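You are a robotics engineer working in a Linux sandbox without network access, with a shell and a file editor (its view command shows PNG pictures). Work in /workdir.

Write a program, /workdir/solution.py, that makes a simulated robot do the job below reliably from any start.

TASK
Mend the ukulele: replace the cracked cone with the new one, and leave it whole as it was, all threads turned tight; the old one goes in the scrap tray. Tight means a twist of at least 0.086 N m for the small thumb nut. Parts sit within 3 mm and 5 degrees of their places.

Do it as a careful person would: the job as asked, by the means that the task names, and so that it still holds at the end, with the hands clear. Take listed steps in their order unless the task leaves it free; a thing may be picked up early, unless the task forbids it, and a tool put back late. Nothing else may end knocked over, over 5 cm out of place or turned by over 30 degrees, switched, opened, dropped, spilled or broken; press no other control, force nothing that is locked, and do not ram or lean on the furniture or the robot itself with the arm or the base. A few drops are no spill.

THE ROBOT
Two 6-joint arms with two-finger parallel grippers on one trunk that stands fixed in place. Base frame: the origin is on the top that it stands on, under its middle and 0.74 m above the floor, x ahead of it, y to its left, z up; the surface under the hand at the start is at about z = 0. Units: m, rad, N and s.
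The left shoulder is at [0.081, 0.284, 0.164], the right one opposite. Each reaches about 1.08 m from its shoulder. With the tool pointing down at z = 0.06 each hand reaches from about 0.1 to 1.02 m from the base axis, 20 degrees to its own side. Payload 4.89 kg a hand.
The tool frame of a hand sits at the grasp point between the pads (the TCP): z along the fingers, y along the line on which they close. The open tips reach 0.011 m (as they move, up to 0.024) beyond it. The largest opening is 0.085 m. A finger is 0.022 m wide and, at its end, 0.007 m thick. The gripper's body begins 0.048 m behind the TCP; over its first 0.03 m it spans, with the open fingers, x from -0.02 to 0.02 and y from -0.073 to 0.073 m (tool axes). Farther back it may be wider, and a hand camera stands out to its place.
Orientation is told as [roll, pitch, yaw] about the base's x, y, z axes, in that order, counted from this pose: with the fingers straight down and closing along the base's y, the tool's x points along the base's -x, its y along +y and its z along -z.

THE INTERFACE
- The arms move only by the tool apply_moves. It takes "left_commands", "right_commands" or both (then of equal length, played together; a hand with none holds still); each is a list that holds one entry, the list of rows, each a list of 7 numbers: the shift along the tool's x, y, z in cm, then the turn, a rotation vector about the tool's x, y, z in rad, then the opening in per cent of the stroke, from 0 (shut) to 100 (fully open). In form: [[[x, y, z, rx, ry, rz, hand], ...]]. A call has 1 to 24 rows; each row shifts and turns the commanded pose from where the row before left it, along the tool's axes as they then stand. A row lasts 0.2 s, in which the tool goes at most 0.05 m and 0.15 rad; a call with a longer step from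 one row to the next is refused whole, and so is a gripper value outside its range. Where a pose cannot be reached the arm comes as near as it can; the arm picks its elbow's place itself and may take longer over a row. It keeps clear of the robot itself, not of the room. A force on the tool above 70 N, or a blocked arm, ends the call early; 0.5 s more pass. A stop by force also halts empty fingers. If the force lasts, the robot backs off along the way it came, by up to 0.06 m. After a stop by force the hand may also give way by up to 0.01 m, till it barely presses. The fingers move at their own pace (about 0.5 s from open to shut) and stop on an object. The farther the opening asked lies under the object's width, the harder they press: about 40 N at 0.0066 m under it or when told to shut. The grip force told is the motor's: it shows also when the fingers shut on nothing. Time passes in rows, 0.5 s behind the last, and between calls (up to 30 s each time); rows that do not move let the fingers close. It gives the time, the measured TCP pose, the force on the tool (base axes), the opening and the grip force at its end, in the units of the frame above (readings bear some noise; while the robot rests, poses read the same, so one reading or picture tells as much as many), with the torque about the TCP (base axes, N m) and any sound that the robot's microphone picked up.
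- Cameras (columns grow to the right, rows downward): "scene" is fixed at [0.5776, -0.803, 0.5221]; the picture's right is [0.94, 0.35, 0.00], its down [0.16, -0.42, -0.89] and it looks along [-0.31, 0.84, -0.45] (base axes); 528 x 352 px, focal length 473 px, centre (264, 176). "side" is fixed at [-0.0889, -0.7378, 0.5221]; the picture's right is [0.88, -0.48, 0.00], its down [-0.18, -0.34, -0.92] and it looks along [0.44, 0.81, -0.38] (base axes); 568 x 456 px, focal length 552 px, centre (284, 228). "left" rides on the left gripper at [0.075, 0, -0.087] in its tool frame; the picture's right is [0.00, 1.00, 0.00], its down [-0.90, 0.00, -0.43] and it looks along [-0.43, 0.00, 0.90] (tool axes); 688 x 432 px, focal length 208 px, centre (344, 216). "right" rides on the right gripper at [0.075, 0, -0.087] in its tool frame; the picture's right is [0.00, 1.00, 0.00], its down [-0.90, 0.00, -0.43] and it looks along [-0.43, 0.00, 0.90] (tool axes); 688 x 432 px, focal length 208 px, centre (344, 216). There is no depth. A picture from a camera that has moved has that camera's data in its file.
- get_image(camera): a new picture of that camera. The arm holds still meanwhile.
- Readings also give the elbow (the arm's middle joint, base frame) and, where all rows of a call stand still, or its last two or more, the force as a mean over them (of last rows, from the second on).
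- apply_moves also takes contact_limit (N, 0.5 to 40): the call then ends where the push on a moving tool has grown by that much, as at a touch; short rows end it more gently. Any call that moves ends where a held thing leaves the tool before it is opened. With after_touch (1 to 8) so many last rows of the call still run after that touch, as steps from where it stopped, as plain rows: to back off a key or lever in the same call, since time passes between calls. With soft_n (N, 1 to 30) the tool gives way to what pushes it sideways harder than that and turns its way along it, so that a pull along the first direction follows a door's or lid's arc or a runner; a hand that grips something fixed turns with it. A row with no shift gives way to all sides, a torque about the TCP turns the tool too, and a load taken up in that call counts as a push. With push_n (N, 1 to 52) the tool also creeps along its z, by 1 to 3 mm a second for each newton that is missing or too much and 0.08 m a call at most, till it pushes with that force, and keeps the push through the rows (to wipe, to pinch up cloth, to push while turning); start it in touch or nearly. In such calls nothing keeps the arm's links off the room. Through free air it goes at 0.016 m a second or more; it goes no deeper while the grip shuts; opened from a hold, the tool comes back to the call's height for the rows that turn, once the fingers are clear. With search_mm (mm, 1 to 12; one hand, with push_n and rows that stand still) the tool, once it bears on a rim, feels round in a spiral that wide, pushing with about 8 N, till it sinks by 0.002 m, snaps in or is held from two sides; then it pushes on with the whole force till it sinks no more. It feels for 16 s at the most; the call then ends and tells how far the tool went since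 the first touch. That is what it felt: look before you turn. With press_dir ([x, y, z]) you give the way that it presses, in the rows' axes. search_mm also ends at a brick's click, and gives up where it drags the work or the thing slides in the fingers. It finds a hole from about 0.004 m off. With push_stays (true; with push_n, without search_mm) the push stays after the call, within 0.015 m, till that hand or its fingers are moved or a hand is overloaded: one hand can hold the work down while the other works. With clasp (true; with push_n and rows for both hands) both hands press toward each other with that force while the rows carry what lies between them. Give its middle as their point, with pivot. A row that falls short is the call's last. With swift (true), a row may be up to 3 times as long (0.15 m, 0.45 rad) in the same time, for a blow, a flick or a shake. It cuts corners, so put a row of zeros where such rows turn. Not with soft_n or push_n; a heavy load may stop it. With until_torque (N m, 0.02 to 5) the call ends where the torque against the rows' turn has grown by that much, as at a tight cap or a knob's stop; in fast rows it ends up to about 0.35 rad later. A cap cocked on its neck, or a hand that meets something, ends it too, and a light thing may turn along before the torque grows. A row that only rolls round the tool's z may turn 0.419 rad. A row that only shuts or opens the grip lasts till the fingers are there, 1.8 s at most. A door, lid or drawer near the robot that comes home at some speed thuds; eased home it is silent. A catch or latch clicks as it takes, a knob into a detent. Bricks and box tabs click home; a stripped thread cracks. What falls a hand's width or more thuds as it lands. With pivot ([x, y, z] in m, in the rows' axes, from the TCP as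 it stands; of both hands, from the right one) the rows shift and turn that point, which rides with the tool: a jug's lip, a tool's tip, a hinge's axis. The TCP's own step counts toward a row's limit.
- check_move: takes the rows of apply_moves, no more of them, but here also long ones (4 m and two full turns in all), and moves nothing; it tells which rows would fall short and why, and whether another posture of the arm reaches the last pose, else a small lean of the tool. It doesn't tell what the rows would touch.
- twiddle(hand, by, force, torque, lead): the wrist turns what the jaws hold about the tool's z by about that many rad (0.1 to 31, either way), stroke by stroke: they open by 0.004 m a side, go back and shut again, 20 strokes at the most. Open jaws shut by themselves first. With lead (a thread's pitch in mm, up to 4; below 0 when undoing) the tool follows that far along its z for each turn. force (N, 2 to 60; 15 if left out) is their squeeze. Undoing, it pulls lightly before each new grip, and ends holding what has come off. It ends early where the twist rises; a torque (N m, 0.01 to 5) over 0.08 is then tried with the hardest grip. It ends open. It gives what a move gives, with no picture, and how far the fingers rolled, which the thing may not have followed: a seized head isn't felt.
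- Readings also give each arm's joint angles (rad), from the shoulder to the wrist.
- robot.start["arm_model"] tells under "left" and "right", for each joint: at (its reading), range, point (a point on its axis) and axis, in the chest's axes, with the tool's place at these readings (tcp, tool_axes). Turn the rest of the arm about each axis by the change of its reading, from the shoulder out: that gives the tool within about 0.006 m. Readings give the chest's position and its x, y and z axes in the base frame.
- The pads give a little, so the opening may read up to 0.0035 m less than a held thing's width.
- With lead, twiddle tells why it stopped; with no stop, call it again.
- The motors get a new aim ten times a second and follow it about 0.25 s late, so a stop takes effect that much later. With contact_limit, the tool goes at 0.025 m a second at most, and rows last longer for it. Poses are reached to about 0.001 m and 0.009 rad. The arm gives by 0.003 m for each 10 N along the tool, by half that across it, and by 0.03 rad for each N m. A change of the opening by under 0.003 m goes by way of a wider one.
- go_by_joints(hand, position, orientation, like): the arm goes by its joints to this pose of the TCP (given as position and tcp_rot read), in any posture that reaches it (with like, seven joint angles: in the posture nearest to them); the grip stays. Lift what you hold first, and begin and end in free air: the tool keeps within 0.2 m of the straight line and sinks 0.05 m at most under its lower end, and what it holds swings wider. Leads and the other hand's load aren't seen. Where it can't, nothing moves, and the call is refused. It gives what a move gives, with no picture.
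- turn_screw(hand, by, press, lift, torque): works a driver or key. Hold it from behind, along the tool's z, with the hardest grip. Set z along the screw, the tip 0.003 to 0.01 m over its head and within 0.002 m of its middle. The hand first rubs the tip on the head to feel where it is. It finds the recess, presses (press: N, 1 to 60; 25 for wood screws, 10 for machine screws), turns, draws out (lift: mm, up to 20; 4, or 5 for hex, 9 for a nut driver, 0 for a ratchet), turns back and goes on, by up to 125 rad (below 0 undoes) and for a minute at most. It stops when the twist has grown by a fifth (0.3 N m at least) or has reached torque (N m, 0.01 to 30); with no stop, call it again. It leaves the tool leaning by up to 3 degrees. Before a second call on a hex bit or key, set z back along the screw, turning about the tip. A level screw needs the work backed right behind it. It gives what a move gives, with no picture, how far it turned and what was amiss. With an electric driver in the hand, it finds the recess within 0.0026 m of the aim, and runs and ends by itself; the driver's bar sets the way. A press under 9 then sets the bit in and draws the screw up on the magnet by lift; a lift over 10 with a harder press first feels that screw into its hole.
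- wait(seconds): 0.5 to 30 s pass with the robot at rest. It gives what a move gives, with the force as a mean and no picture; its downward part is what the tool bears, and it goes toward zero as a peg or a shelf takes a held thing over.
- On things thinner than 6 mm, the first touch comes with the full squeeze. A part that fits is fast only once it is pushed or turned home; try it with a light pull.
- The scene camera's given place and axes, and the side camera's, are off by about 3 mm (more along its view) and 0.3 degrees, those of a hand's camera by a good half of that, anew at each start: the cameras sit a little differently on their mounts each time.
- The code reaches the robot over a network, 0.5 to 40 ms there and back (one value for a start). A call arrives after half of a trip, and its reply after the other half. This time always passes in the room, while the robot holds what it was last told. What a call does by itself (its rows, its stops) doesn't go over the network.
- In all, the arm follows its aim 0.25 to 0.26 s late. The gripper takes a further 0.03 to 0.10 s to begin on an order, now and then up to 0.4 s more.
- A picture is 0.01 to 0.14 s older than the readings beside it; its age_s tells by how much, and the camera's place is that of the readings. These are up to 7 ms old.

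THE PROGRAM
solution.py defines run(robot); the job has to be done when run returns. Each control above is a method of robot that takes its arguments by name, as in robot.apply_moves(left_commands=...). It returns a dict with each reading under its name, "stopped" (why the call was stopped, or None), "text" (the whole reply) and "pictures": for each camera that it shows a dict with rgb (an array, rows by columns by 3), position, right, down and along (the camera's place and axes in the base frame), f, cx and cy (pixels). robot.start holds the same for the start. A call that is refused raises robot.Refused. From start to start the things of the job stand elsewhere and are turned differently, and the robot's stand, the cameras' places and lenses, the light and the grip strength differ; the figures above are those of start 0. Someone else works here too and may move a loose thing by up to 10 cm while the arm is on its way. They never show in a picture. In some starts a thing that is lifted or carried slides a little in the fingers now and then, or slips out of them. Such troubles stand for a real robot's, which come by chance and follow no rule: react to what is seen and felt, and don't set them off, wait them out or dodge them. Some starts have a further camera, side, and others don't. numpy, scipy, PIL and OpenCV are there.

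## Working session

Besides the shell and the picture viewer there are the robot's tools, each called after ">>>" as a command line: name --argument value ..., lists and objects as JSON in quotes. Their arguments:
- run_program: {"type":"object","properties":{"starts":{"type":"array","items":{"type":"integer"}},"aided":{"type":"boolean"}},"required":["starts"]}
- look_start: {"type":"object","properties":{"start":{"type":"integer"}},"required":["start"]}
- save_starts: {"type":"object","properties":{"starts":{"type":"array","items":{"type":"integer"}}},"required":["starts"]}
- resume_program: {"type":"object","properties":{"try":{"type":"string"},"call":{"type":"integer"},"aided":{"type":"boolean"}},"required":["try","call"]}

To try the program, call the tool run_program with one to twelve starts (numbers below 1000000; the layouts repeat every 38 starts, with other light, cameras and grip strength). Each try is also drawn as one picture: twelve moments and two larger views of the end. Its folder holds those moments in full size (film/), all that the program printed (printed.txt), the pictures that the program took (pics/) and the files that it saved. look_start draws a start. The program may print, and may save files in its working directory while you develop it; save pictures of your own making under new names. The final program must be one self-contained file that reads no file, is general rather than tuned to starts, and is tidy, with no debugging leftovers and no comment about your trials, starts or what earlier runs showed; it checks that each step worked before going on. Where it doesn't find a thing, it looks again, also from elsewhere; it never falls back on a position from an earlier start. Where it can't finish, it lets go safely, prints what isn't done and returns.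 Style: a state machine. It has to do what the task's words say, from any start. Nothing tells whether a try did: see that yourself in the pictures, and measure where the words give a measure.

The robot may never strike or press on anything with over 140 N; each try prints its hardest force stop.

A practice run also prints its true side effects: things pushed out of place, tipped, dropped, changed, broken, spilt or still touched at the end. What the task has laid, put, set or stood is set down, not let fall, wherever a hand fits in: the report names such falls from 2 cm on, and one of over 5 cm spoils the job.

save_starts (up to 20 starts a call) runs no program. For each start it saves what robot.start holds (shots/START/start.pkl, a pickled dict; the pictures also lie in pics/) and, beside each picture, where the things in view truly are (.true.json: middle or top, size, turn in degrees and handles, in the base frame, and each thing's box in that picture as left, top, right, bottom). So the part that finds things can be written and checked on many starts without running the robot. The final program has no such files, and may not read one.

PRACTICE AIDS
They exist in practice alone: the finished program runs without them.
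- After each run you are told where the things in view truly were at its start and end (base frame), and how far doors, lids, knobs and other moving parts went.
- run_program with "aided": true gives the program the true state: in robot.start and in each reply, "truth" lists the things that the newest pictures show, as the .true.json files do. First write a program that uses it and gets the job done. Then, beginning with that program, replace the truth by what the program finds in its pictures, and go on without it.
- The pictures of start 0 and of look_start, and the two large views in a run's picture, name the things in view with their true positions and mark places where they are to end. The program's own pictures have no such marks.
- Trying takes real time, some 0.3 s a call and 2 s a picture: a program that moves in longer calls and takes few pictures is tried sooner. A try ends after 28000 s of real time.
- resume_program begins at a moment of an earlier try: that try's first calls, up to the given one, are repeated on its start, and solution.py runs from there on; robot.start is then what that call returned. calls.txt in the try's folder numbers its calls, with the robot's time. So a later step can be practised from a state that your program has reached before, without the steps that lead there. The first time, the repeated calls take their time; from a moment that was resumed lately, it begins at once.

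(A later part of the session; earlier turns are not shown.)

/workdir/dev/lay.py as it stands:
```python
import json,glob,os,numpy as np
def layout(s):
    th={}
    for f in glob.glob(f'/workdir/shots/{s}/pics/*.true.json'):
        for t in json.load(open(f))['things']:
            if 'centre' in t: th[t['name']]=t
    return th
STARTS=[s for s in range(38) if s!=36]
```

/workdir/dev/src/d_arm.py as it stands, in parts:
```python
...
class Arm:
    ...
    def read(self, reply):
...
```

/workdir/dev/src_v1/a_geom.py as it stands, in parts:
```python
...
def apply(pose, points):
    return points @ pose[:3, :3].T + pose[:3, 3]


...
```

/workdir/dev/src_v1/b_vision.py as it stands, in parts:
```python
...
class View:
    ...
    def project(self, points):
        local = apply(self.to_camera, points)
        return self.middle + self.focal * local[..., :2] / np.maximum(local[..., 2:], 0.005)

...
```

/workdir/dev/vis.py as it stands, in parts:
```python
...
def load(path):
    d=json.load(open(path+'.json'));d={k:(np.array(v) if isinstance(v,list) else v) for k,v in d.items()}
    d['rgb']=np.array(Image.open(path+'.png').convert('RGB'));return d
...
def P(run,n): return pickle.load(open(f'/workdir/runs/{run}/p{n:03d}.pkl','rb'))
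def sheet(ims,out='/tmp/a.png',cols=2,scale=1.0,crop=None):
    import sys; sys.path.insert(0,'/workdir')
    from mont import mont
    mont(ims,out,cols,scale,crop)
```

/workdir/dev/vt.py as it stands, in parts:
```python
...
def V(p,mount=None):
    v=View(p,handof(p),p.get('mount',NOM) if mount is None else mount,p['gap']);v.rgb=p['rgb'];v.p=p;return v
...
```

>>> run_program --starts '[0,1,2,4,5,7,10,11]' --aided true

```text
start 0: the program ran to its end; ended at 859 s after 272 calls; force stops 0; side effects: none; picture: runs/013_start0/film.png
truly, at the start (base frame, m): new cone middle [0.253, 0.242, 0.014], turned 71.0 degrees; biscuit bridge middle [0.307, -0.02, 0.077], turned -90.0 degrees; cover plate middle [0.307, -0.02, 0.086], turned -90.0 degrees; tailpiece middle [0.307, 0.064, 0.081], turned -90.0 degrees; small thumb nut middle [0.307, 0.064, 0.086], turned -90.0 degrees; small thumb nut middle [0.373, -0.072, 0.083], turned -90.0 degrees; small thumb nut middle [0.241, -0.072, 0.083], turned -90.0 degrees; cracked cone middle [0.307, -0.02, 0.059], turned -90.0 degrees; scrap tray top [0.551, 0.222, 0.004], turned -78.0 degrees; leaflet middle [0.583, -0.13, 0.133], turned -84.0 degrees; scrap tray middle [0.551, 0.222, 0.018], turned -78.0 degrees; resonator ukulele middle [0.307, -0.218, 0.047], turned -90.0 degrees
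truly, at the end (base frame, m): new cone middle [0.249, 0.248, 0.014], turned 71.0 degrees; biscuit bridge middle [0.336, -0.072, 0.07], turned -43.0 degrees; cover plate middle [0.335, 0.175, 0.051], turned -90.0 degrees; tailpiece middle [0.231, -0.134, 0.079], turned -4.0 degrees; small thumb nut middle [0.279, -0.131, 0.082], turned -106.0 degrees; small thumb nut middle [0.378, 0.155, 0.05], turned -102.0 degrees; small thumb nut middle [0.175, -0.051, 0.009], turned -50.0 degrees; cracked cone middle [0.304, -0.019, 0.059], turned -90.0 degrees; scrap tray top [0.551, 0.222, 0.004], turned -78.0 degrees; resonator ukulele middle [0.306, -0.217, 0.047], turned -90.0 degrees; leaflet middle [0.583, -0.13, 0.133], turned -84.0 degrees; scrap tray middle [0.551, 0.222, 0.018], turned -78.0 degrees

start 1: the program ran to its end; ended at 829 s after 250 calls; force stops 0; side effects: none; picture: runs/013_start1/film.png
truly, at the start (base frame, m): new cone middle [0.243, 0.375, 0.014], turned -12.0 degrees; biscuit bridge middle [0.357, 0.03, 0.077], turned -90.0 degrees; cover plate middle [0.357, 0.03, 0.086], turned -90.0 degrees; tailpiece middle [0.357, 0.114, 0.081], turned -90.0 degrees; small thumb nut middle [0.357, 0.114, 0.086], turned -90.0 degrees; small thumb nut middle [0.423, -0.022, 0.083], turned -90.0 degrees; small thumb nut middle [0.291, -0.022, 0.083], turned -90.0 degrees; cracked cone middle [0.357, 0.03, 0.059], turned -90.0 degrees; scrap tray top [0.48, 0.298, 0.004], turned -112.0 degrees; leaflet middle [0.654, -0.073, 0.133], turned -94.0 degrees; resonator ukulele middle [0.357, -0.168, 0.047], turned -90.0 degrees; scrap tray middle [0.48, 0.298, 0.018], turned -112.0 degrees
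truly, at the end (base frame, m): new cone middle [0.243, 0.375, 0.014], turned -12.0 degrees; biscuit bridge middle [0.303, 0.013, 0.064], turned 44.0 degrees; cover plate middle [0.303, 0.236, 0.034], turned -74.0 degrees; tailpiece middle [0.243, -0.036, 0.026], turned 12.0 degrees; small thumb nut middle [0.372, -0.091, 0.081], turned -94.0 degrees; small thumb nut middle [0.305, 0.256, 0.009], turned -106.0 degrees; small thumb nut middle [0.17, 0.018, 0.009], turned -67.0 degrees; cracked cone middle [0.356, 0.031, 0.059], turned -90.0 degrees; scrap tray top [0.48, 0.298, 0.004], turned -112.0 degrees; resonator ukulele middle [0.357, -0.167, 0.047], turned -90.0 degrees; leaflet middle [0.654, -0.073, 0.133], turned -94.0 degrees; scrap tray middle [0.48, 0.298, 0.018], turned -112.0 degrees

start 2: the program ran to its end; ended at 860 s after 265 calls; force stops 0; side effects: none; picture: runs/013_start2/film.png
truly, at the start (base frame, m): new cone middle [0.071, 0.178, 0.014], turned -166.0 degrees; biscuit bridge middle [0.307, -0.02, 0.077], turned -90.0 degrees; cover plate middle [0.307, -0.02, 0.086], turned -90.0 degrees; tailpiece middle [0.307, 0.064, 0.081], turned -90.0 degrees; small thumb nut middle [0.307, 0.064, 0.086], turned -90.0 degrees; small thumb nut middle [0.373, -0.072, 0.083], turned -90.0 degrees; small thumb nut middle [0.241, -0.072, 0.083], turned -90.0 degrees; cracked cone middle [0.307, -0.02, 0.059], turned -90.0 degrees; scrap tray top [0.377, 0.242, 0.004], turned -96.0 degrees; leaflet middle [0.587, -0.106, 0.133], turned -96.0 degrees; scrap tray middle [0.377, 0.242, 0.018], turned -96.0 degrees; resonator ukulele middle [0.307, -0.218, 0.047], turned -90.0 degrees
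truly, at the end (base frame, m): new cone middle [0.071, 0.178, 0.014], turned -166.0 degrees; biscuit bridge middle [0.312, -0.081, 0.071], turned -58.0 degrees; cover plate middle [0.305, 0.141, 0.076], turned -90.0 degrees; tailpiece middle [0.175, -0.106, 0.012], turned 28.0 degrees; small thumb nut middle [0.289, -0.132, 0.082], turned -92.0 degrees; small thumb nut middle [0.363, 0.237, 0.013], turned -27.0 degrees; small thumb nut middle [0.16, -0.023, 0.008], turned -146.0 degrees; cracked cone middle [0.31, -0.019, 0.059], turned -91.0 degrees; scrap tray top [0.377, 0.242, 0.004], turned -96.0 degrees; resonator ukulele middle [0.307, -0.217, 0.047], turned -91.0 degrees; leaflet middle [0.587, -0.106, 0.133], turned -96.0 degrees; scrap tray middle [0.377, 0.242, 0.018], turned -96.0 degrees

start 4: the program ran to its end; ended at 869 s after 273 calls; force stops 0; side effects: none; picture: runs/013_start4/film.png
truly, at the start (base frame, m): new cone middle [0.161, 0.24, 0.014], turned -104.0 degrees; biscuit bridge middle [0.357, -0.02, 0.077], turned -90.0 degrees; cover plate middle [0.357, -0.02, 0.086], turned -90.0 degrees; tailpiece middle [0.357, 0.064, 0.081], turned -90.0 degrees; small thumb nut middle [0.357, 0.064, 0.086], turned -90.0 degrees; small thumb nut middle [0.423, -0.072, 0.083], turned -90.0 degrees; small thumb nut middle [0.291, -0.072, 0.083], turned -90.0 degrees; cracked cone middle [0.357, -0.02, 0.059], turned -90.0 degrees; scrap tray top [0.562, 0.248, 0.004], turned -71.0 degrees; scrap tray middle [0.562, 0.248, 0.018], turned -71.0 degrees; leaflet middle [0.637, -0.137, 0.133], turned -89.0 degrees; resonator ukulele middle [0.357, -0.218, 0.047], turned -90.0 degrees
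truly, at the end (base frame, m): new cone middle [0.161, 0.24, 0.014], turned -104.0 degrees; biscuit bridge middle [0.326, -0.065, 0.064], turned -115.0 degrees; cover plate middle [0.342, 0.16, 0.055], turned -87.0 degrees; tailpiece middle [0.348, -0.152, 0.085], turned -22.0 degrees; small thumb nut middle [0.393, -0.14, 0.081], turned 131.0 degrees; small thumb nut middle [-0.023, 0.429, 0.009], turned 154.0 degrees; small thumb nut middle [0.201, 0.017, 0.009], turned 141.0 degrees; cracked cone middle [0.353, -0.018, 0.059], turned -89.0 degrees; scrap tray top [0.562, 0.248, 0.004], turned -71.0 degrees; resonator ukulele middle [0.357, -0.216, 0.047], turned -89.0 degrees; leaflet middle [0.637, -0.137, 0.133], turned -89.0 degrees; scrap tray middle [0.562, 0.248, 0.018], turned -71.0 degrees

start 5: the program ran to its end; ended at 495 s after 125 calls; force stops 0; side effects: none; picture: runs/013_start5/film.png
truly, at the start (base frame, m): new cone middle [0.192, 0.232, 0.014], turned -93.0 degrees; biscuit bridge middle [0.357, -0.02, 0.077], turned -90.0 degrees; cover plate middle [0.357, -0.02, 0.086], turned -90.0 degrees; tailpiece middle [0.357, 0.064, 0.081], turned -90.0 degrees; small thumb nut middle [0.357, 0.064, 0.086], turned -90.0 degrees; small thumb nut middle [0.423, -0.072, 0.083], turned -90.0 degrees; small thumb nut middle [0.291, -0.072, 0.083], turned -90.0 degrees; cracked cone middle [0.357, -0.02, 0.059], turned -90.0 degrees; scrap tray top [0.532, 0.266, 0.004], turned -105.0 degrees; leaflet middle [0.627, -0.137, 0.133], turned -93.0 degrees; scrap tray middle [0.532, 0.266, 0.018], turned -105.0 degrees; resonator ukulele middle [0.357, -0.218, 0.047], turned -90.0 degrees
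truly, at the end (base frame, m): new cone middle [0.192, 0.232, 0.014], turned -93.0 degrees; biscuit bridge middle [0.356, -0.019, 0.077], turned -89.0 degrees; cover plate middle [0.356, -0.019, 0.086], turned -89.0 degrees; tailpiece middle [0.355, 0.064, 0.081], turned -90.0 degrees; small thumb nut middle [0.351, -0.14, 0.081], turned -175.0 degrees; small thumb nut middle [0.299, -0.041, 0.084], turned -166.0 degrees; small thumb nut middle [0.29, -0.071, 0.083], turned -89.0 degrees; cracked cone middle [0.356, -0.019, 0.059], turned -89.0 degrees; scrap tray top [0.532, 0.266, 0.004], turned -105.0 degrees; resonator ukulele middle [0.357, -0.217, 0.047], turned -89.0 degrees; leaflet middle [0.627, -0.137, 0.133], turned -93.0 degrees; scrap tray middle [0.532, 0.266, 0.018], turned -105.0 degrees
~~~~~~~~~^^^^^^^^^^^^^^^
  File "solution.py", line 1049, in straddle
    raise Trouble(f"the fingers did not get round the {nut.name}")
<run_path>.Trouble: the fingers did not get round the near nut

start 7: the program ran to its end; ended at 848 s after 266 calls; force stops 0; side effects: none; picture: runs/013_start7/film.png
truly, at the start (base frame, m): new cone middle [0.224, 0.293, 0.014], turned 1.0 degrees; biscuit bridge middle [0.357, 0.03, 0.077], turned -90.0 degrees; cover plate middle [0.357, 0.03, 0.086], turned -90.0 degrees; tailpiece middle [0.357, 0.114, 0.081], turned -90.0 degrees; small thumb nut middle [0.357, 0.114, 0.086], turned -90.0 degrees; small thumb nut middle [0.423, -0.022, 0.083], turned -90.0 degrees; small thumb nut middle [0.291, -0.022, 0.083], turned -90.0 degrees; cracked cone middle [0.357, 0.03, 0.059], turned -90.0 degrees; scrap tray top [0.512, 0.31, 0.004], turned -111.0 degrees; leaflet middle [0.63, -0.091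, 0.133], turned -94.0 degrees; scrap tray middle [0.512, 0.31, 0.018], turned -111.0 degrees; resonator ukulele middle [0.357, -0.168, 0.047], turned -90.0 degrees
truly, at the end (base frame, m): new cone middle [0.224, 0.293, 0.014], turned 1.0 degrees; biscuit bridge middle [0.324, -0.022, 0.071], turned -45.0 degrees; cover plate middle [0.363, 0.192, 0.06], turned -86.0 degrees; tailpiece middle [0.206, -0.052, 0.002], turned -83.0 degrees; small thumb nut middle [0.398, -0.08, 0.081], turned 94.0 degrees; small thumb nut middle [0.409, 0.251, 0.014], turned 102.0 degrees; small thumb nut middle [0.219, 0.131, 0.009], turned -17.0 degrees; cracked cone middle [0.355, 0.032, 0.059], turned -89.0 degrees; scrap tray top [0.514, 0.315, 0.004], turned -112.0 degrees; resonator ukulele middle [0.357, -0.166, 0.047], turned -89.0 degrees; leaflet middle [0.63, -0.091, 0.133], turned -94.0 degrees; scrap tray middle [0.514, 0.315, 0.018], turned -112.0 degrees

start 10: the program ran to its end; ended at 832 s after 259 calls; force stops 0; side effects: none; picture: runs/013_start10/film.png
truly, at the start (base frame, m): new cone middle [0.249, 0.337, 0.014], turned -128.0 degrees; biscuit bridge middle [0.357, 0.03, 0.077], turned -90.0 degrees; cover plate middle [0.357, 0.03, 0.086], turned -90.0 degrees; tailpiece middle [0.357, 0.114, 0.081], turned -90.0 degrees; small thumb nut middle [0.357, 0.114, 0.086], turned -90.0 degrees; small thumb nut middle [0.423, -0.022, 0.083], turned -90.0 degrees; small thumb nut middle [0.291, -0.022, 0.083], turned -90.0 degrees; cracked cone middle [0.357, 0.03, 0.059], turned -90.0 degrees; scrap tray top [0.495, 0.285, 0.004], turned -91.0 degrees; leaflet middle [0.618, -0.104, 0.133], turned -94.0 degrees; resonator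 ukulele middle [0.357, -0.168, 0.047], turned -90.0 degrees; scrap tray middle [0.495, 0.285, 0.018], turned -91.0 degrees
truly, at the end (base frame, m): new cone middle [0.249, 0.337, 0.014], turned -128.0 degrees; biscuit bridge middle [0.344, -0.03, 0.071], turned -23.0 degrees; cover plate middle [0.373, 0.169, 0.081], turned -88.0 degrees; tailpiece middle [0.408, -0.104, 0.079], turned 75.0 degrees; small thumb nut middle [0.372, -0.086, 0.082], turned 132.0 degrees; small thumb nut middle [0.499, 0.304, 0.013], turned 179.0 degrees; small thumb nut middle [0.202, -0.018, 0.009], turned -65.0 degrees; cracked cone middle [0.354, 0.032, 0.059], turned -89.0 degrees; scrap tray top [0.495, 0.285, 0.004], turned -91.0 degrees; resonator ukulele middle [0.356, -0.166, 0.047], turned -89.0 degrees; leaflet middle [0.618, -0.104, 0.133], turned -94.0 degrees; scrap tray middle [0.495, 0.285, 0.018], turned -91.0 degrees

start 11: the program ran to its end; ended at 669 s after 127 calls; force stops 0; side effects: none; picture: runs/013_start11/film.png
truly, at the start (base frame, m): new cone middle [0.139, 0.224, 0.014], turned 3.0 degrees; biscuit bridge middle [0.307, -0.02, 0.077], turned -90.0 degrees; cover plate middle [0.307, -0.02, 0.086], turned -90.0 degrees; tailpiece middle [0.307, 0.064, 0.081], turned -90.0 degrees; small thumb nut middle [0.307, 0.064, 0.086], turned -90.0 degrees; small thumb nut middle [0.373, -0.072, 0.083], turned -90.0 degrees; small thumb nut middle [0.241, -0.072, 0.083], turned -90.0 degrees; cracked cone middle [0.307, -0.02, 0.059], turned -90.0 degrees; scrap tray top [0.442, 0.247, 0.004], turned -82.0 degrees; leaflet middle [0.587, -0.251, 0.133], turned -87.0 degrees; scrap tray middle [0.442, 0.247, 0.018],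 turned -82.0 degrees; resonator ukulele middle [0.307, -0.218, 0.047], turned -90.0 degrees
truly, at the end (base frame, m): new cone middle [0.139, 0.224, 0.014], turned 3.0 degrees; biscuit bridge middle [0.305, -0.018, 0.077], turned -90.0 degrees; cover plate middle [0.305, -0.018, 0.086], turned -90.0 degrees; tailpiece middle [0.305, 0.066, 0.081], turned -90.0 degrees; small thumb nut middle [0.295, -0.127, 0.081], turned -34.0 degrees; small thumb nut middle [0.354, -0.079, 0.084], turned -152.0 degrees; small thumb nut middle [0.107, 0.05, 0.008], turned -97.0 degrees; cracked cone middle [0.305, -0.018, 0.059], turned -90.0 degrees; scrap tray top [0.442, 0.247, 0.004], turned -82.0 degrees; resonator ukulele middle [0.306, -0.216, 0.047], turned -90.0 degrees; scrap tray middle [0.442, 0.247, 0.018], turned -82.0 degrees
get, step))
    ~~~~~~~~~~^^^^^^^^^^^^^^^^^^^^^^^^^^^^^
  File "solution.py", line 519, in _play
    raise Trouble("the arm was stopped on its way")
<run_path>.Trouble: the arm was stopped on its way
```

```bash
cd /workdir; grep -h DROP runs/013_start*/log.txt | sed -E "s/.*DROP (.*) \{.*'centre': (\[[^]]*\]).*'tilt': ([0-9]+).*/\1 t\3/" | tr '\n' ';'; echo; grep -h -A3 'come off' runs/013_start[01]/log.txt | cut -c1-160 | grep -v STOP
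```

```text
tail nut t90;far nut t90;near nut t41;tailpiece t0;cover plate t25;biscuit bridge t34;tail nut t0;far nut t90;near nut t90;tailpiece t61;cover plate t13;biscuit bridge t18;tail nut t90;far nut t6;near nut t90;tailpiece t0;cover plate t21;biscuit bridge t71;tail nut t0;far nut t90;    a.move(frame(at[0,3]+U(-.02,.02),at[1,3]+U(-.03,.03),0.2));t=truth(part,at[:3,3]);n0=_S['n'];_log('DROP',part.name,t);tail nut t90;far nut t0;near nut t0;tailpiece t12;cover plate t22;biscuit bridge t60;tail nut t0;far nut t0;near nut t52;tailpiece t0;cover plate t29;biscuit bridge t18;tail nut t0;far nut t0;tail nut t0;far nut t90;near nut t90;tailpiece t168;cover plate t33;biscuit bridge t72;
[223 c47] twiddle -25 30 0.3000 -> . <305.4 65.1 116.2|109.3 0.1 0.3> F[-0.1, 0.1, 0.1] gap17.8 rolled -6.283 T[0.0, -0.02, 0.0]
[224 c48]    ~ <305.6 64.9 98.9|109.3 0.1 0.3> TRUE(306 64 f99 y109 t1) gap17.8
[224 c49] pic 11 <305.7 65.0 128.9|109.3 0.1 0.3>
--
[460 c92] twiddle -25 30 0.3000 -> . <371.8 -71.5 114.1|109.3 -0.2 0.0> F[-0.5, -0.4, 0.0] gap18.0 rolled -9.425 T[0.01, -0.01, -0.02]
[461 c93]    ~ <371.9 -70.2 99.4|109.3 -0.2 0.0> TRUE(372 -70 f95 y-73 t0) gap18.0
[462 c94]    ~ <371.9 -70.2 99.3|109.3 -0.2 0.0> TRUE(372 -70 f95 y-73 t0) gap18.0
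--
[684 c137] twiddle -25 30 0.3000 -> . <239.6 -71.1 115.8|99.1 -0.1 1.3> F[-0.2, 0.4, -0.9] gap17.4 rolled -6.283 T[0.01, 0.03, 0.03]
[684 c138]    ~ <239.0 -71.3 100.1|99.1 -0.1 1.3> TRUE(239 -71 f96 y112 t2) gap17.4
[685 c139]    ~ <239.0 -71.2 99.8|99.1 -0.1 1.3> TRUE(239 -71 f95 y112 t2) gap17.4
--
[227 c49] twiddle -25 30 0.3000 -> . <355.7 115.0 120.3|119.6 -0.7 -0.1> F[-0.1, -0.3, 0.1] gap17.9 rolled -9.425 T[-0.02, 0.03, 0.0]
[228 c50]    ~ <355.5 115.1 102.3|119.6 -0.8 -0.1> TRUE(356 115 f99 y120 t1) gap17.9
[229 c51]    ~ <355.7 115.0 102.3|119.6 -0.7 -0.1> TRUE(356 114 f99 y120 t1) gap17.9
--
[445 c88] twiddle -25 30 0.3000 -> . <422.8 -21.1 117.5|109.1 -0.9 -0.1> F[0.4, -0.6, -0.4] gap17.8 rolled -6.283 T[0.02, -0.01, 0.0]
[446 c89]    ~ <422.2 -20.6 102.3|109.1 -0.9 -0.1> TRUE(422 -20 f96 y108 t1) gap17.8
[446 c90] pic 19 <422.3 -21.0 129.6|109.1 -0.9 -0.1>
--
[656 c121] twiddle -25 30 0.3000 -> . <289.9 -20.4 113.2|99.8 0.8 -0.2> F[0.6, 0.9, 0.0] gap17.9 rolled -6.283 T[0.04, 0.02, -0.02]
[657 c122]    ~ <290.1 -20.6 98.5|99.8 0.8 -0.2> TRUE(290 -21 f96 y103 t2) gap17.9
[657 c123] pic 26 <289.9 -20.2 125.8|99.8 0.8 -0.2>
```

```bash
cd /workdir; cat > /tmp/t4.py <<'E'
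exec(open('/workdir/dev/vt.py').read())
def drops(name):
    for d in sorted(glob.glob('/workdir/runs/013_start*')):
        for r in pickle.load(open(d+'/drops.pkl','rb')):
            if r['name'].endswith(name): r['run']=d.split('/')[-1];yield r
def crop(p,c,r,size):
    v=V(p);uv=v.project(np.array(c));h=r*208/np.linalg.norm(apply(v.to_camera,np.array(c)))
    return np.array(Image.fromarray(p['rgb']).crop([int(uv[0]-h),int(uv[1]-h),int(uv[0]+h),int(uv[1]+h)]).resize((size,size),Image.BICUBIC))
if __name__=='__main__':
  ims=[]
  for r in [r for r in drops('nut') if r['truth']['tilt']>20][:9]:
    ims+=[crop(P(r['run'],n),r['truth']['centre'],0.022,115) for n in range(r['first'],r['first']+5)]
  for r in list(drops('tailpiece'))[1:6]+list(drops('bridge'))[:4]:
    ims+=[crop(P(r['run'],n),r['truth']['centre'],0.042,115) for n in range(r['first'],r['first']+5)]
  sheet(ims,cols=10)
E
python /tmp/t4.py
```

```text
(no output)
```

View /tmp/a.png

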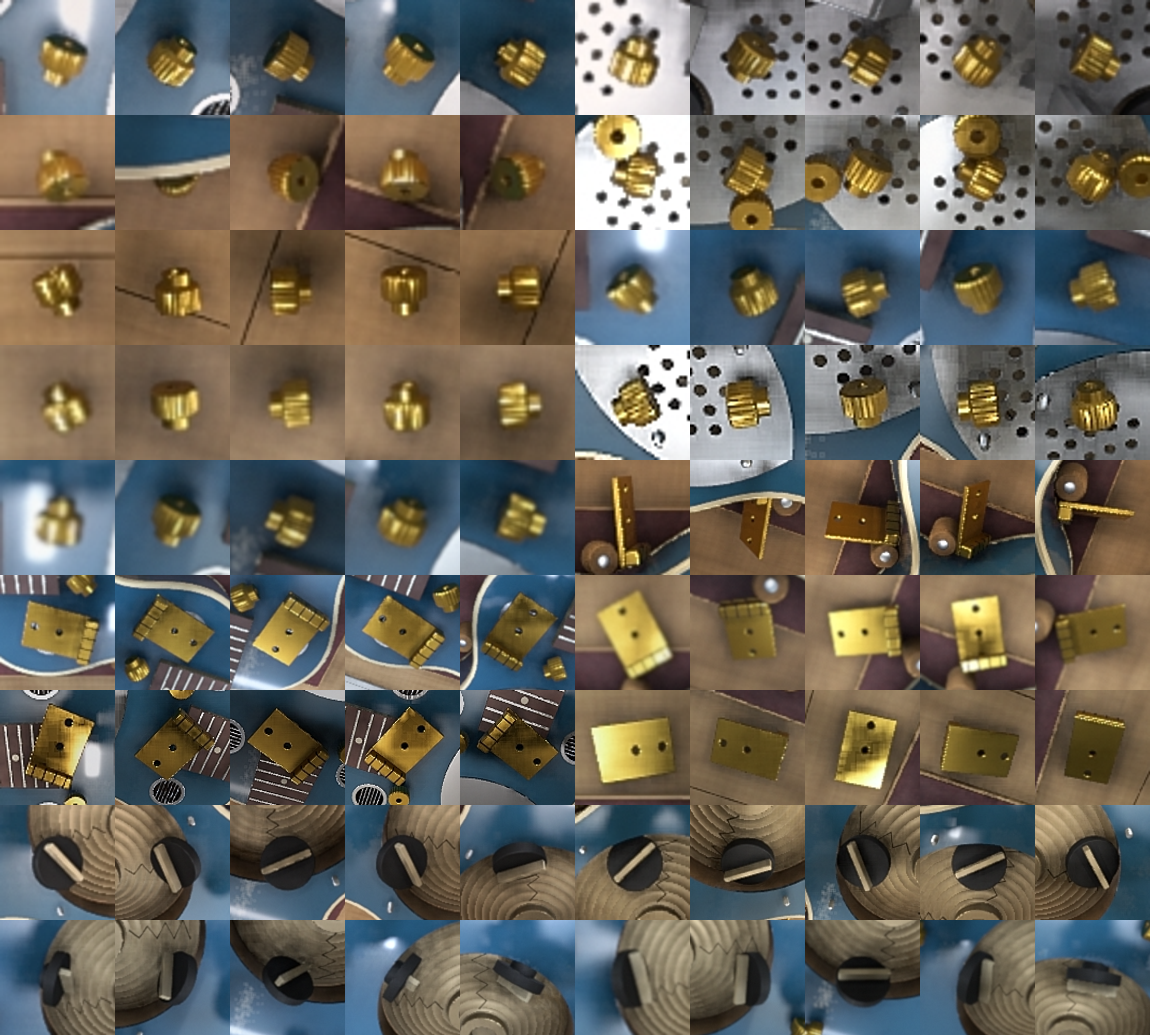

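```bash
cd /workdir; ls; ls dev dev/src runs; wc -l dev/src/*; cat dev/mk.sh; cat dev/src/a_geom.py dev/src/b_vision.py
```

```text
dev
mont.py
pics
runs
shots
solution.py
start0
dev:
base.py
e1.py
e2.py
e3.py
e4.py
e5.py
e6.py
hook.py
lay.py
mk.sh
res.py
slides.py
src
src_v1
vis.py
vt.py

dev/src:
a_geom.py
b_vision.py
c_shapes.py
d_arm.py
e_job.py

runs:
003_start0
004_start0
005_start22
005_start24
005_start26
005_start3
006_start0
006_start1
006_start14
007_start0
008_start13
008_start19
008_start22
008_start24
008_start25
008_start26
008_start27
008_start29
008_start3
008_start37
009_start0
009_start14
009_start22
009_start24
009_start25
009_start3
010_start24
010_start3
011_start0
011_start1
011_start10
011_start2
011_start4
011_start5
011_start6
011_start7
011_start8
011_start9
012_start0
013_start0
013_start1
013_start10
013_start11
013_start2
013_start4
013_start5
013_start7
   73 dev/src/a_geom.py
  291 dev/src/b_vision.py
   82 dev/src/c_shapes.py
  151 dev/src/d_arm.py
  554 dev/src/e_job.py
 1151 total
#!/bin/bash
cd /workdir; cat dev/src/[a-e]_*.py "$@" > solution.py; python -c "import ast;ast.parse(open('/workdir/solution.py').read())" && python -c "exec(open('/workdir/solution.py').read())" && wc -l solution.py
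"""Mend the resonator ukulele: take it apart, scrap the cracked cone, fit the new one, rebuild it.

The job runs as a state machine (see Job). Everything is found with the hand cameras by fitting
the outlines of the known shapes to the pictures. A hand's frame has its origin at the TCP and its
z pointing from the fingers to the wrist; a thing's frame has its origin under its middle and z up.
"""
import copy
import enum
import math

import cv2
import numpy as np
from scipy.optimize import least_squares
from scipy.spatial.transform import Rotation

PI = math.pi
MM = 0.001
TOOL_AXES = np.array([-1.0, 1.0, -1.0])     # hand axes to tool axes, and back


# ---------------------------------------------------------------- frames

def frames(values):
    """The 4 x 4 poses for rows of x, y, z, yaw, pitch and roll."""
    poses = np.tile(np.eye(4), (len(values), 1, 1))
    poses[:, :3, :3] = Rotation.from_euler("xyz", values[:, :2:-1]).as_matrix()
    poses[:, :3, 3] = values[:, :3]
    return poses


def frame(x=0.0, y=0.0, z=0.0, yaw=0.0, pitch=0.0, roll=0.0):
    return frames(np.array([[x, y, z, yaw, pitch, roll]]))[0]


def frame_mm(x=0.0, y=0.0, z=0.0, yaw=0.0):
    return frame(x * MM, y * MM, z * MM, yaw)


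def place_of(pose):
    return pose[:3, 3]


def angles_of(pose):
    """Yaw, pitch and roll."""
    return Rotation.from_matrix(pose[:3, :3]).as_euler("xyz")[::-1]


def tilt_of(pose):
    return math.acos(min(1.0, max(-1.0, pose[2, 2])))


def raised(pose, height):
    return frame(z=height) @ pose


def apply(pose, points):
    return points @ pose[:3, :3].T + pose[:3, 3]


def wrap(angle, period=2 * PI):
    return (angle + period / 2) % period - period / 2


def unit(vectors):
    return vectors / (np.linalg.norm(vectors, axis=-1, keepdims=True) + 1e-12)


def apart(first, second):
    """The level distance between two poses."""
    return float(np.linalg.norm(place_of(first)[:2] - place_of(second)[:2]))


inverse = np.linalg.inv


# ---------------------------------------------------------------- pictures

def ramp(value, low, high):
    return np.clip((value - low) / (high - low), 0.0, 1.0)


def finger_reach(gap):
    """How far the finger tips reach beyond the TCP at this opening."""
    return float(np.interp(gap, [0.017, 0.025, 0.039, 0.051, 0.085],
                           [0.0243, 0.0239, 0.0227, 0.0208, 0.0108]))


def shades_of(rgb):
    """Maps that are about 1 higher on things of one colour than around them."""
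    rgb = rgb.astype(np.float32)
    red, green, blue = rgb[..., 0], rgb[..., 1], rgb[..., 2]
    peak = rgb.max(axis=2)
    level = peak + 12
    light = np.log(rgb.mean(axis=2) + 10) / 0.7
    red_lead, green_lead = (red - green) / level, (green - blue) / level
    slope_u, slope_v = (cv2.Sobel(light, cv2.CV_32F, *way, scale=1 / 8) for way in ((1, 0), (0, 1)))
    uu, uv, vv = (cv2.GaussianBlur(product, (0, 0), 1.2)
                  for product in (slope_u * slope_u, slope_u * slope_v, slope_v * slope_v))
    return {
        "rgb": rgb,
        "grain": np.dstack([uu - vv, 2 * uv]) / (uu + vv + 0.0008)[..., None],
        "blue": ramp(blue - red, -30, 60),
        "brass": ramp(green_lead, 0.18, 0.40) * ramp(red_lead, 0.45, 0.35),
        "grey": ramp((peak - rgb.min(axis=2)) / level, 0.38, 0.18),
        "red": ramp(red_lead, 0.33, 0.50),
        "wood": ramp(abs(red_lead - 0.20), 0.12, 0.09) * ramp(abs(green_lead - 0.23), 0.11, 0.08),
        "light": light,
        "dark": -light,
    }


class View:
    """A hand camera's picture, with the pose that the hand had."""

    def __init__(self, picture, hand, mount, gap):
        self.shades = shades_of(picture["rgb"])
        self.focal = float(picture["f"])
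        self.middle = np.array([picture["cx"], picture["cy"]], float) - 0.5
        self.hand = hand
        self.set_mount(mount)
        self.shades["seen"] = self._past_fingers(gap)

    def set_mount(self, mount):
        self.to_camera = inverse(self.hand @ mount)

    def _past_fingers(self, gap):
        """1 where the gripper does not hide the room."""
        seen = np.ones(self.shades["light"].shape, np.float32)
        tip, inner = -finger_reach(gap) / MM, gap / 2 / MM
        sections = [(11.5, inner - 0.3, inner + 8.5, tip - 0.5),       # half width, from y, to y, z
                    (12.0, inner - 0.3, inner + 10, tip + 18),
                    (14.0, inner - 0.3, inner + 24, tip + 36),
                    (16.0, inner / 2 - 2, inner / 2 + 50, 45.0),
                    (22.0, -10.0, 60.0, 55.0),
                    (30.0, -10.0, 60.0, 80.0)]
        for side in (1, -1):
            corners = [[(x, side * y, z) for x in (-wide, wide) for y in (near, far)]
                       for wide, near, far, z in sections]
            for lower, upper in zip(corners, corners[1:]):
                self._hide(seen, apply(self.hand, np.array(lower + upper) * MM))
        return seen

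    def without(self, points):
        """The same view, with the part of it that these points cover counted as hidden."""
        view = copy.copy(self)
        view.shades = dict(self.shades, seen=self.shades["seen"].copy())
        view._hide(view.shades["seen"], points)
        return view

    def _hide(self, seen, points):
        cv2.fillConvexPoly(seen, cv2.convexHull(np.round(self.project(points)).astype(np.int32)), 0.0)

    def project(self, points):
        local = apply(self.to_camera, points)
        return self.middle + self.focal * local[..., :2] / np.maximum(local[..., 2:], 0.005)

    def sample(self, shade, pixels):
        """A shade at these pixels, which come in rows and columns."""
        return cv2.remap(self.shades[shade], pixels.astype(np.float32), None, cv2.INTER_LINEAR)

    def flatten(self, shade, grid, height):
        """A shade as it lies on a level plane, seen from above."""
        return self.sample(shade, self.project(np.dstack([grid, np.full(grid.shape[:2], height)])))

    def trace(self, pose, points, tangents):
        """The pixels of a thing's edge points and their outward directions in the picture."""
        pixels = self.project(apply(pose, points))
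        along = unit(self.project(apply(pose, points + 0.1 * MM * tangents)) - pixels)
        return pixels, np.stack([-along[:, 1], along[:, 0]], axis=1)


def grid_round(centre, half, cell):
    steps = np.arange(-round(half / cell), round(half / cell) + 1) * cell
    return np.dstack(np.meshgrid(centre[0] + steps, centre[1] + steps, indexing="ij"))


# ---------------------------------------------------------------- shapes (given in mm)

def ring(radius, z, x=0.0, y=0.0, count=32):
    turn = np.arange(count) * 2 * PI / count
    return np.stack([x + radius * np.cos(turn), y + radius * np.sin(turn), np.full(count, z)], 1)


def drum(radius, bottom, top, count=32):
    return np.vstack([ring(radius, bottom, count=count), ring(radius, top, count=count)])


def block(xs, ys, zs):
    return np.array([(x, y, z) for x in xs for y in ys for z in zs], float)


class Lines:
    """Closed edges on a thing's top. Going along each, the shade is high on the left."""

    def __init__(self, shade, *loops):
        self.shade = shade
        self.points = np.vstack(loops) * MM
        self.tangents = unit(np.vstack([np.roll(p, -1, 0) - np.roll(p, 1, 0) for p in loops]))

    def edges(self, view, pose):
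        return self.points, self.tangents


class Solids:
    """Convex bodies of one shade, whose joint silhouette is the edge."""

    def __init__(self, shade, *bodies):
        self.shade = shade
        self.bodies = [body * MM for body in bodies]
        self.points = np.vstack(self.bodies)

    def edges(self, view, pose):
        shadows = [view.project(apply(pose, body)).astype(np.float32) for body in self.bodies]
        orders = [cv2.convexHull(s, clockwise=True, returnPoints=False).ravel() for s in shadows]
        hulls = [shadow[order] for shadow, order in zip(shadows, orders)]
        points, tangents = [], []
        for body, order, hull in zip(self.bodies, orders, hulls):
            sides = np.roll(hull, -1, 0) - hull
            lengths = np.linalg.norm(sides, axis=1) + 1e-9
            ends = np.cumsum(lengths)
            run = (np.arange(64) + 0.5) * ends[-1] / 64
            side = np.searchsorted(ends, run)
            share = (1 - (ends[side] - run) / lengths[side])[:, None]
            corners, steps = body[order], np.roll(body[order], -1, 0) - body[order]
            bare = [all(cv2.pointPolygonTest(other, (float(u), float(v)), True) < -0.3
                        for other in hulls if other is not hull)
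                    for u, v in hull[side] + share * sides[side]]
            points.append((corners[side] + share * steps[side])[bare])
            tangents.append(unit(steps[side])[bare])
        return np.vstack(points), np.vstack(tangents)


class Shape:
    """What a thing looks like: its edges, and its plan view for the first rough search."""

    def __init__(self, plan, *groups):
        self.plan = plan * MM
        self.groups = groups
        self.points = np.vstack([group.points for group in groups])

    def scores(self, view, poses, slack=1.25):
        """For each of some nearby poses, the share of the edges in view that show there."""
        poses = np.asarray(poses)
        middle = poses[np.argmin(((poses - poses.mean(axis=0)) ** 2).sum(axis=(1, 2)))]
        total = 0.0
        for group in self.groups:
            points, tangents = group.edges(view, middle)
            outward = view.trace(middle, points, tangents)[1] * slack
            pixels = view.project(points @ poses[:, :3, :3].transpose(0, 2, 1) + poses[:, None, :3, 3])
            inner, outer = pixels - outward, pixels + outward
            seen = view.sample("seen", inner) * view.sample("seen", outer)
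            drop = view.sample(group.shade, inner) - view.sample(group.shade, outer)
            total += (seen * ramp(drop, 0.1, 0.5)).sum(1) / np.maximum(seen.sum(1), len(points) / 4)
        return total / len(self.groups)

    def score(self, view, pose):
        return float(self.scores(view, [pose])[0])

    def match(self, view, pose, reach):
        """Looks for each edge within reach pixels. Gives a function: how far a pose misses them."""
        steps = np.arange(-reach - 3.25, reach + 3.26, 0.5)
        between = steps[3:-4] + 0.25
        window = (abs(between) <= reach) * (1 - abs(between) / (4 * reach))
        found = []
        for group in self.groups:
            points, tangents = group.edges(view, pose)
            pixels, outward = view.trace(pose, points, tangents)
            across = pixels[:, None] + steps[:, None] * outward[:, None]
            shade = view.sample(group.shade, across)
            right_way = ramp(shade[:, :-7] - shade[:, 7:], 0.15, 0.5)
            change = np.linalg.norm(np.diff(view.sample("rgb", across), axis=1), axis=2)[:, 3:-3]
            best = (cv2.blur(change, (3, 1)) * right_way * window).argmax(axis=1)
            mass = change ** 2 * (abs(between - between[best, None]) <= 1.01)
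            edge = pixels + ((mass * between).sum(1) / (mass.sum(1) + 1e-9))[:, None] * outward
            seen = view.sample("seen", edge[:, None] + np.array([[-1.5], [1.5]]) * outward[:, None])
            found.append((points, edge, outward, right_way[np.arange(len(best)), best] * seen.min(1)))
        points, edge, outward, weight = (np.concatenate(column) for column in zip(*found))
        return lambda at: weight * ((view.project(apply(at, points)) - edge) * outward).sum(1)

    def spots(self, view, centre, half, level, yaws, count):
        """The likeliest poses for the thing standing at this level, by its plan view."""
        size = np.linalg.norm(self.plan[:, :2], axis=1).max()
        cell = min(size / 6, 4 * MM)
        grid = grid_round(centre, half + size, cell)
        height = level + self.plan[0, 2]
        seen = view.flatten("seen", grid, height)
        shade = view.flatten(self.groups[0].shade, grid, height)
        shade = np.where(seen > 0.99, shade - np.median(shade), 0).astype(np.float32)
        radius = round(size / cell) + 5
        answers = []
        for yaw in yaws:
            inside = np.zeros((2 * radius + 1,) * 2, np.float32)
            corners = apply(frame(yaw=yaw), self.plan)[:, 1::-1] / cell + radius
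            cv2.fillPoly(inside, [np.round(corners).astype(np.int32)], 1.0)
            core = cv2.erode(inside, np.ones((3, 3)))
            band = cv2.dilate(inside, np.ones((9, 9))) - cv2.dilate(inside, np.ones((3, 3)))
            kernel = core / core.sum() - band / band.sum()
            answers.append(cv2.filter2D(shade, -1, kernel, borderType=cv2.BORDER_CONSTANT))
        best, turn = np.max(answers, axis=0), np.argmax(answers, axis=0)
        best[np.linalg.norm(grid - centre[:2], axis=2) > half] = 0
        poses = []
        while len(poses) < count and best.max() > 0.12:
            at = np.unravel_index(best.argmax(), best.shape)
            poses.append(frame(*grid[at], level, yaws[turn[at]]))
            best[np.linalg.norm(grid - grid[at], axis=2) < size] = 0
        return poses

    def scan(self, views, pose, spread, pivot=None, counts=9):
        """The best pose on a grid of shifts and turns about the pivot, up to spread each way."""
        pivot = pose if pivot is None else pivot
        axes = [np.linspace(-1, 1, n) if s else [0.0] for s, n in zip(spread, np.broadcast_to(counts, 6))]
        shares = np.stack(np.meshgrid(*axes, indexing="ij"), axis=-1).reshape(-1, 6)
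        poses = pivot @ frames(shares * spread) @ inverse(pivot) @ pose
        scores = sum(self.scores(view, poses, slack) for view in views for slack in (1.25, 2.5))
        return poses[np.argmax(scores - 0.01 * (shares ** 2).sum(1))]

    def fit(self, views, pose, spread, pivot=None):
        """Draws a nearly right pose onto the edges in the pictures. Gives the pose and its score."""
        pivot = pose if pivot is None else pivot
        spread = np.array(spread, float)
        free = np.flatnonzero(spread)
        rest = inverse(pivot) @ pose

        def moved(values):
            change = np.zeros(6)
            change[free] = values * spread[free]
            return pivot @ frame(*change) @ rest

        def misses(values):
            at = moved(values)
            return np.concatenate([match(at) for match in matches] + [0.5 * values])

        values = np.zeros(len(free))
        for reach in (3.0, 2.0, 1.5):
            matches = [self.match(view, moved(values), reach) for view in views]
            values = least_squares(misses, values, loss="cauchy", f_scale=reach / 4, max_nfev=12).x
        pose = moved(values)
        return pose, float(np.mean([self.score(view, pose) for view in views]))

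    def find_near(self, views, pose, spread, pivot=None, counts=9):
        return self.fit(views, self.scan(views, pose, spread, pivot, counts), spread, pivot)


def calibrate(views, shape, pose, mount):
    """Finds where the camera truly sits on its hand, from several views of one level thing."""
    spread = np.array([3 * MM] * 3 + [0.01] * 3 + [10 * MM, 10 * MM, 0.05])

    def unpack(values):
        change = values * spread
        seat = mount @ frame(*change[:6])
        for view in views:
            view.set_mount(seat)
        return seat, pose @ frame(change[6], change[7], 0.0, change[8])

    def misses(values):
        at = unpack(values)[1]
        return np.concatenate([match(at) for match in matches] + [0.5 * values])

    values = np.zeros(9)
    for reach in (8.0, 5.0, 3.0, 2.0, 1.5):
        matches = [shape.match(view, unpack(values)[1], reach) for view in views]
        values = least_squares(misses, values, loss="cauchy", f_scale=reach / 4, max_nfev=15).x
    mount, pose = unpack(values)
    return mount, pose, min(shape.score(view, pose) for view in views)
```

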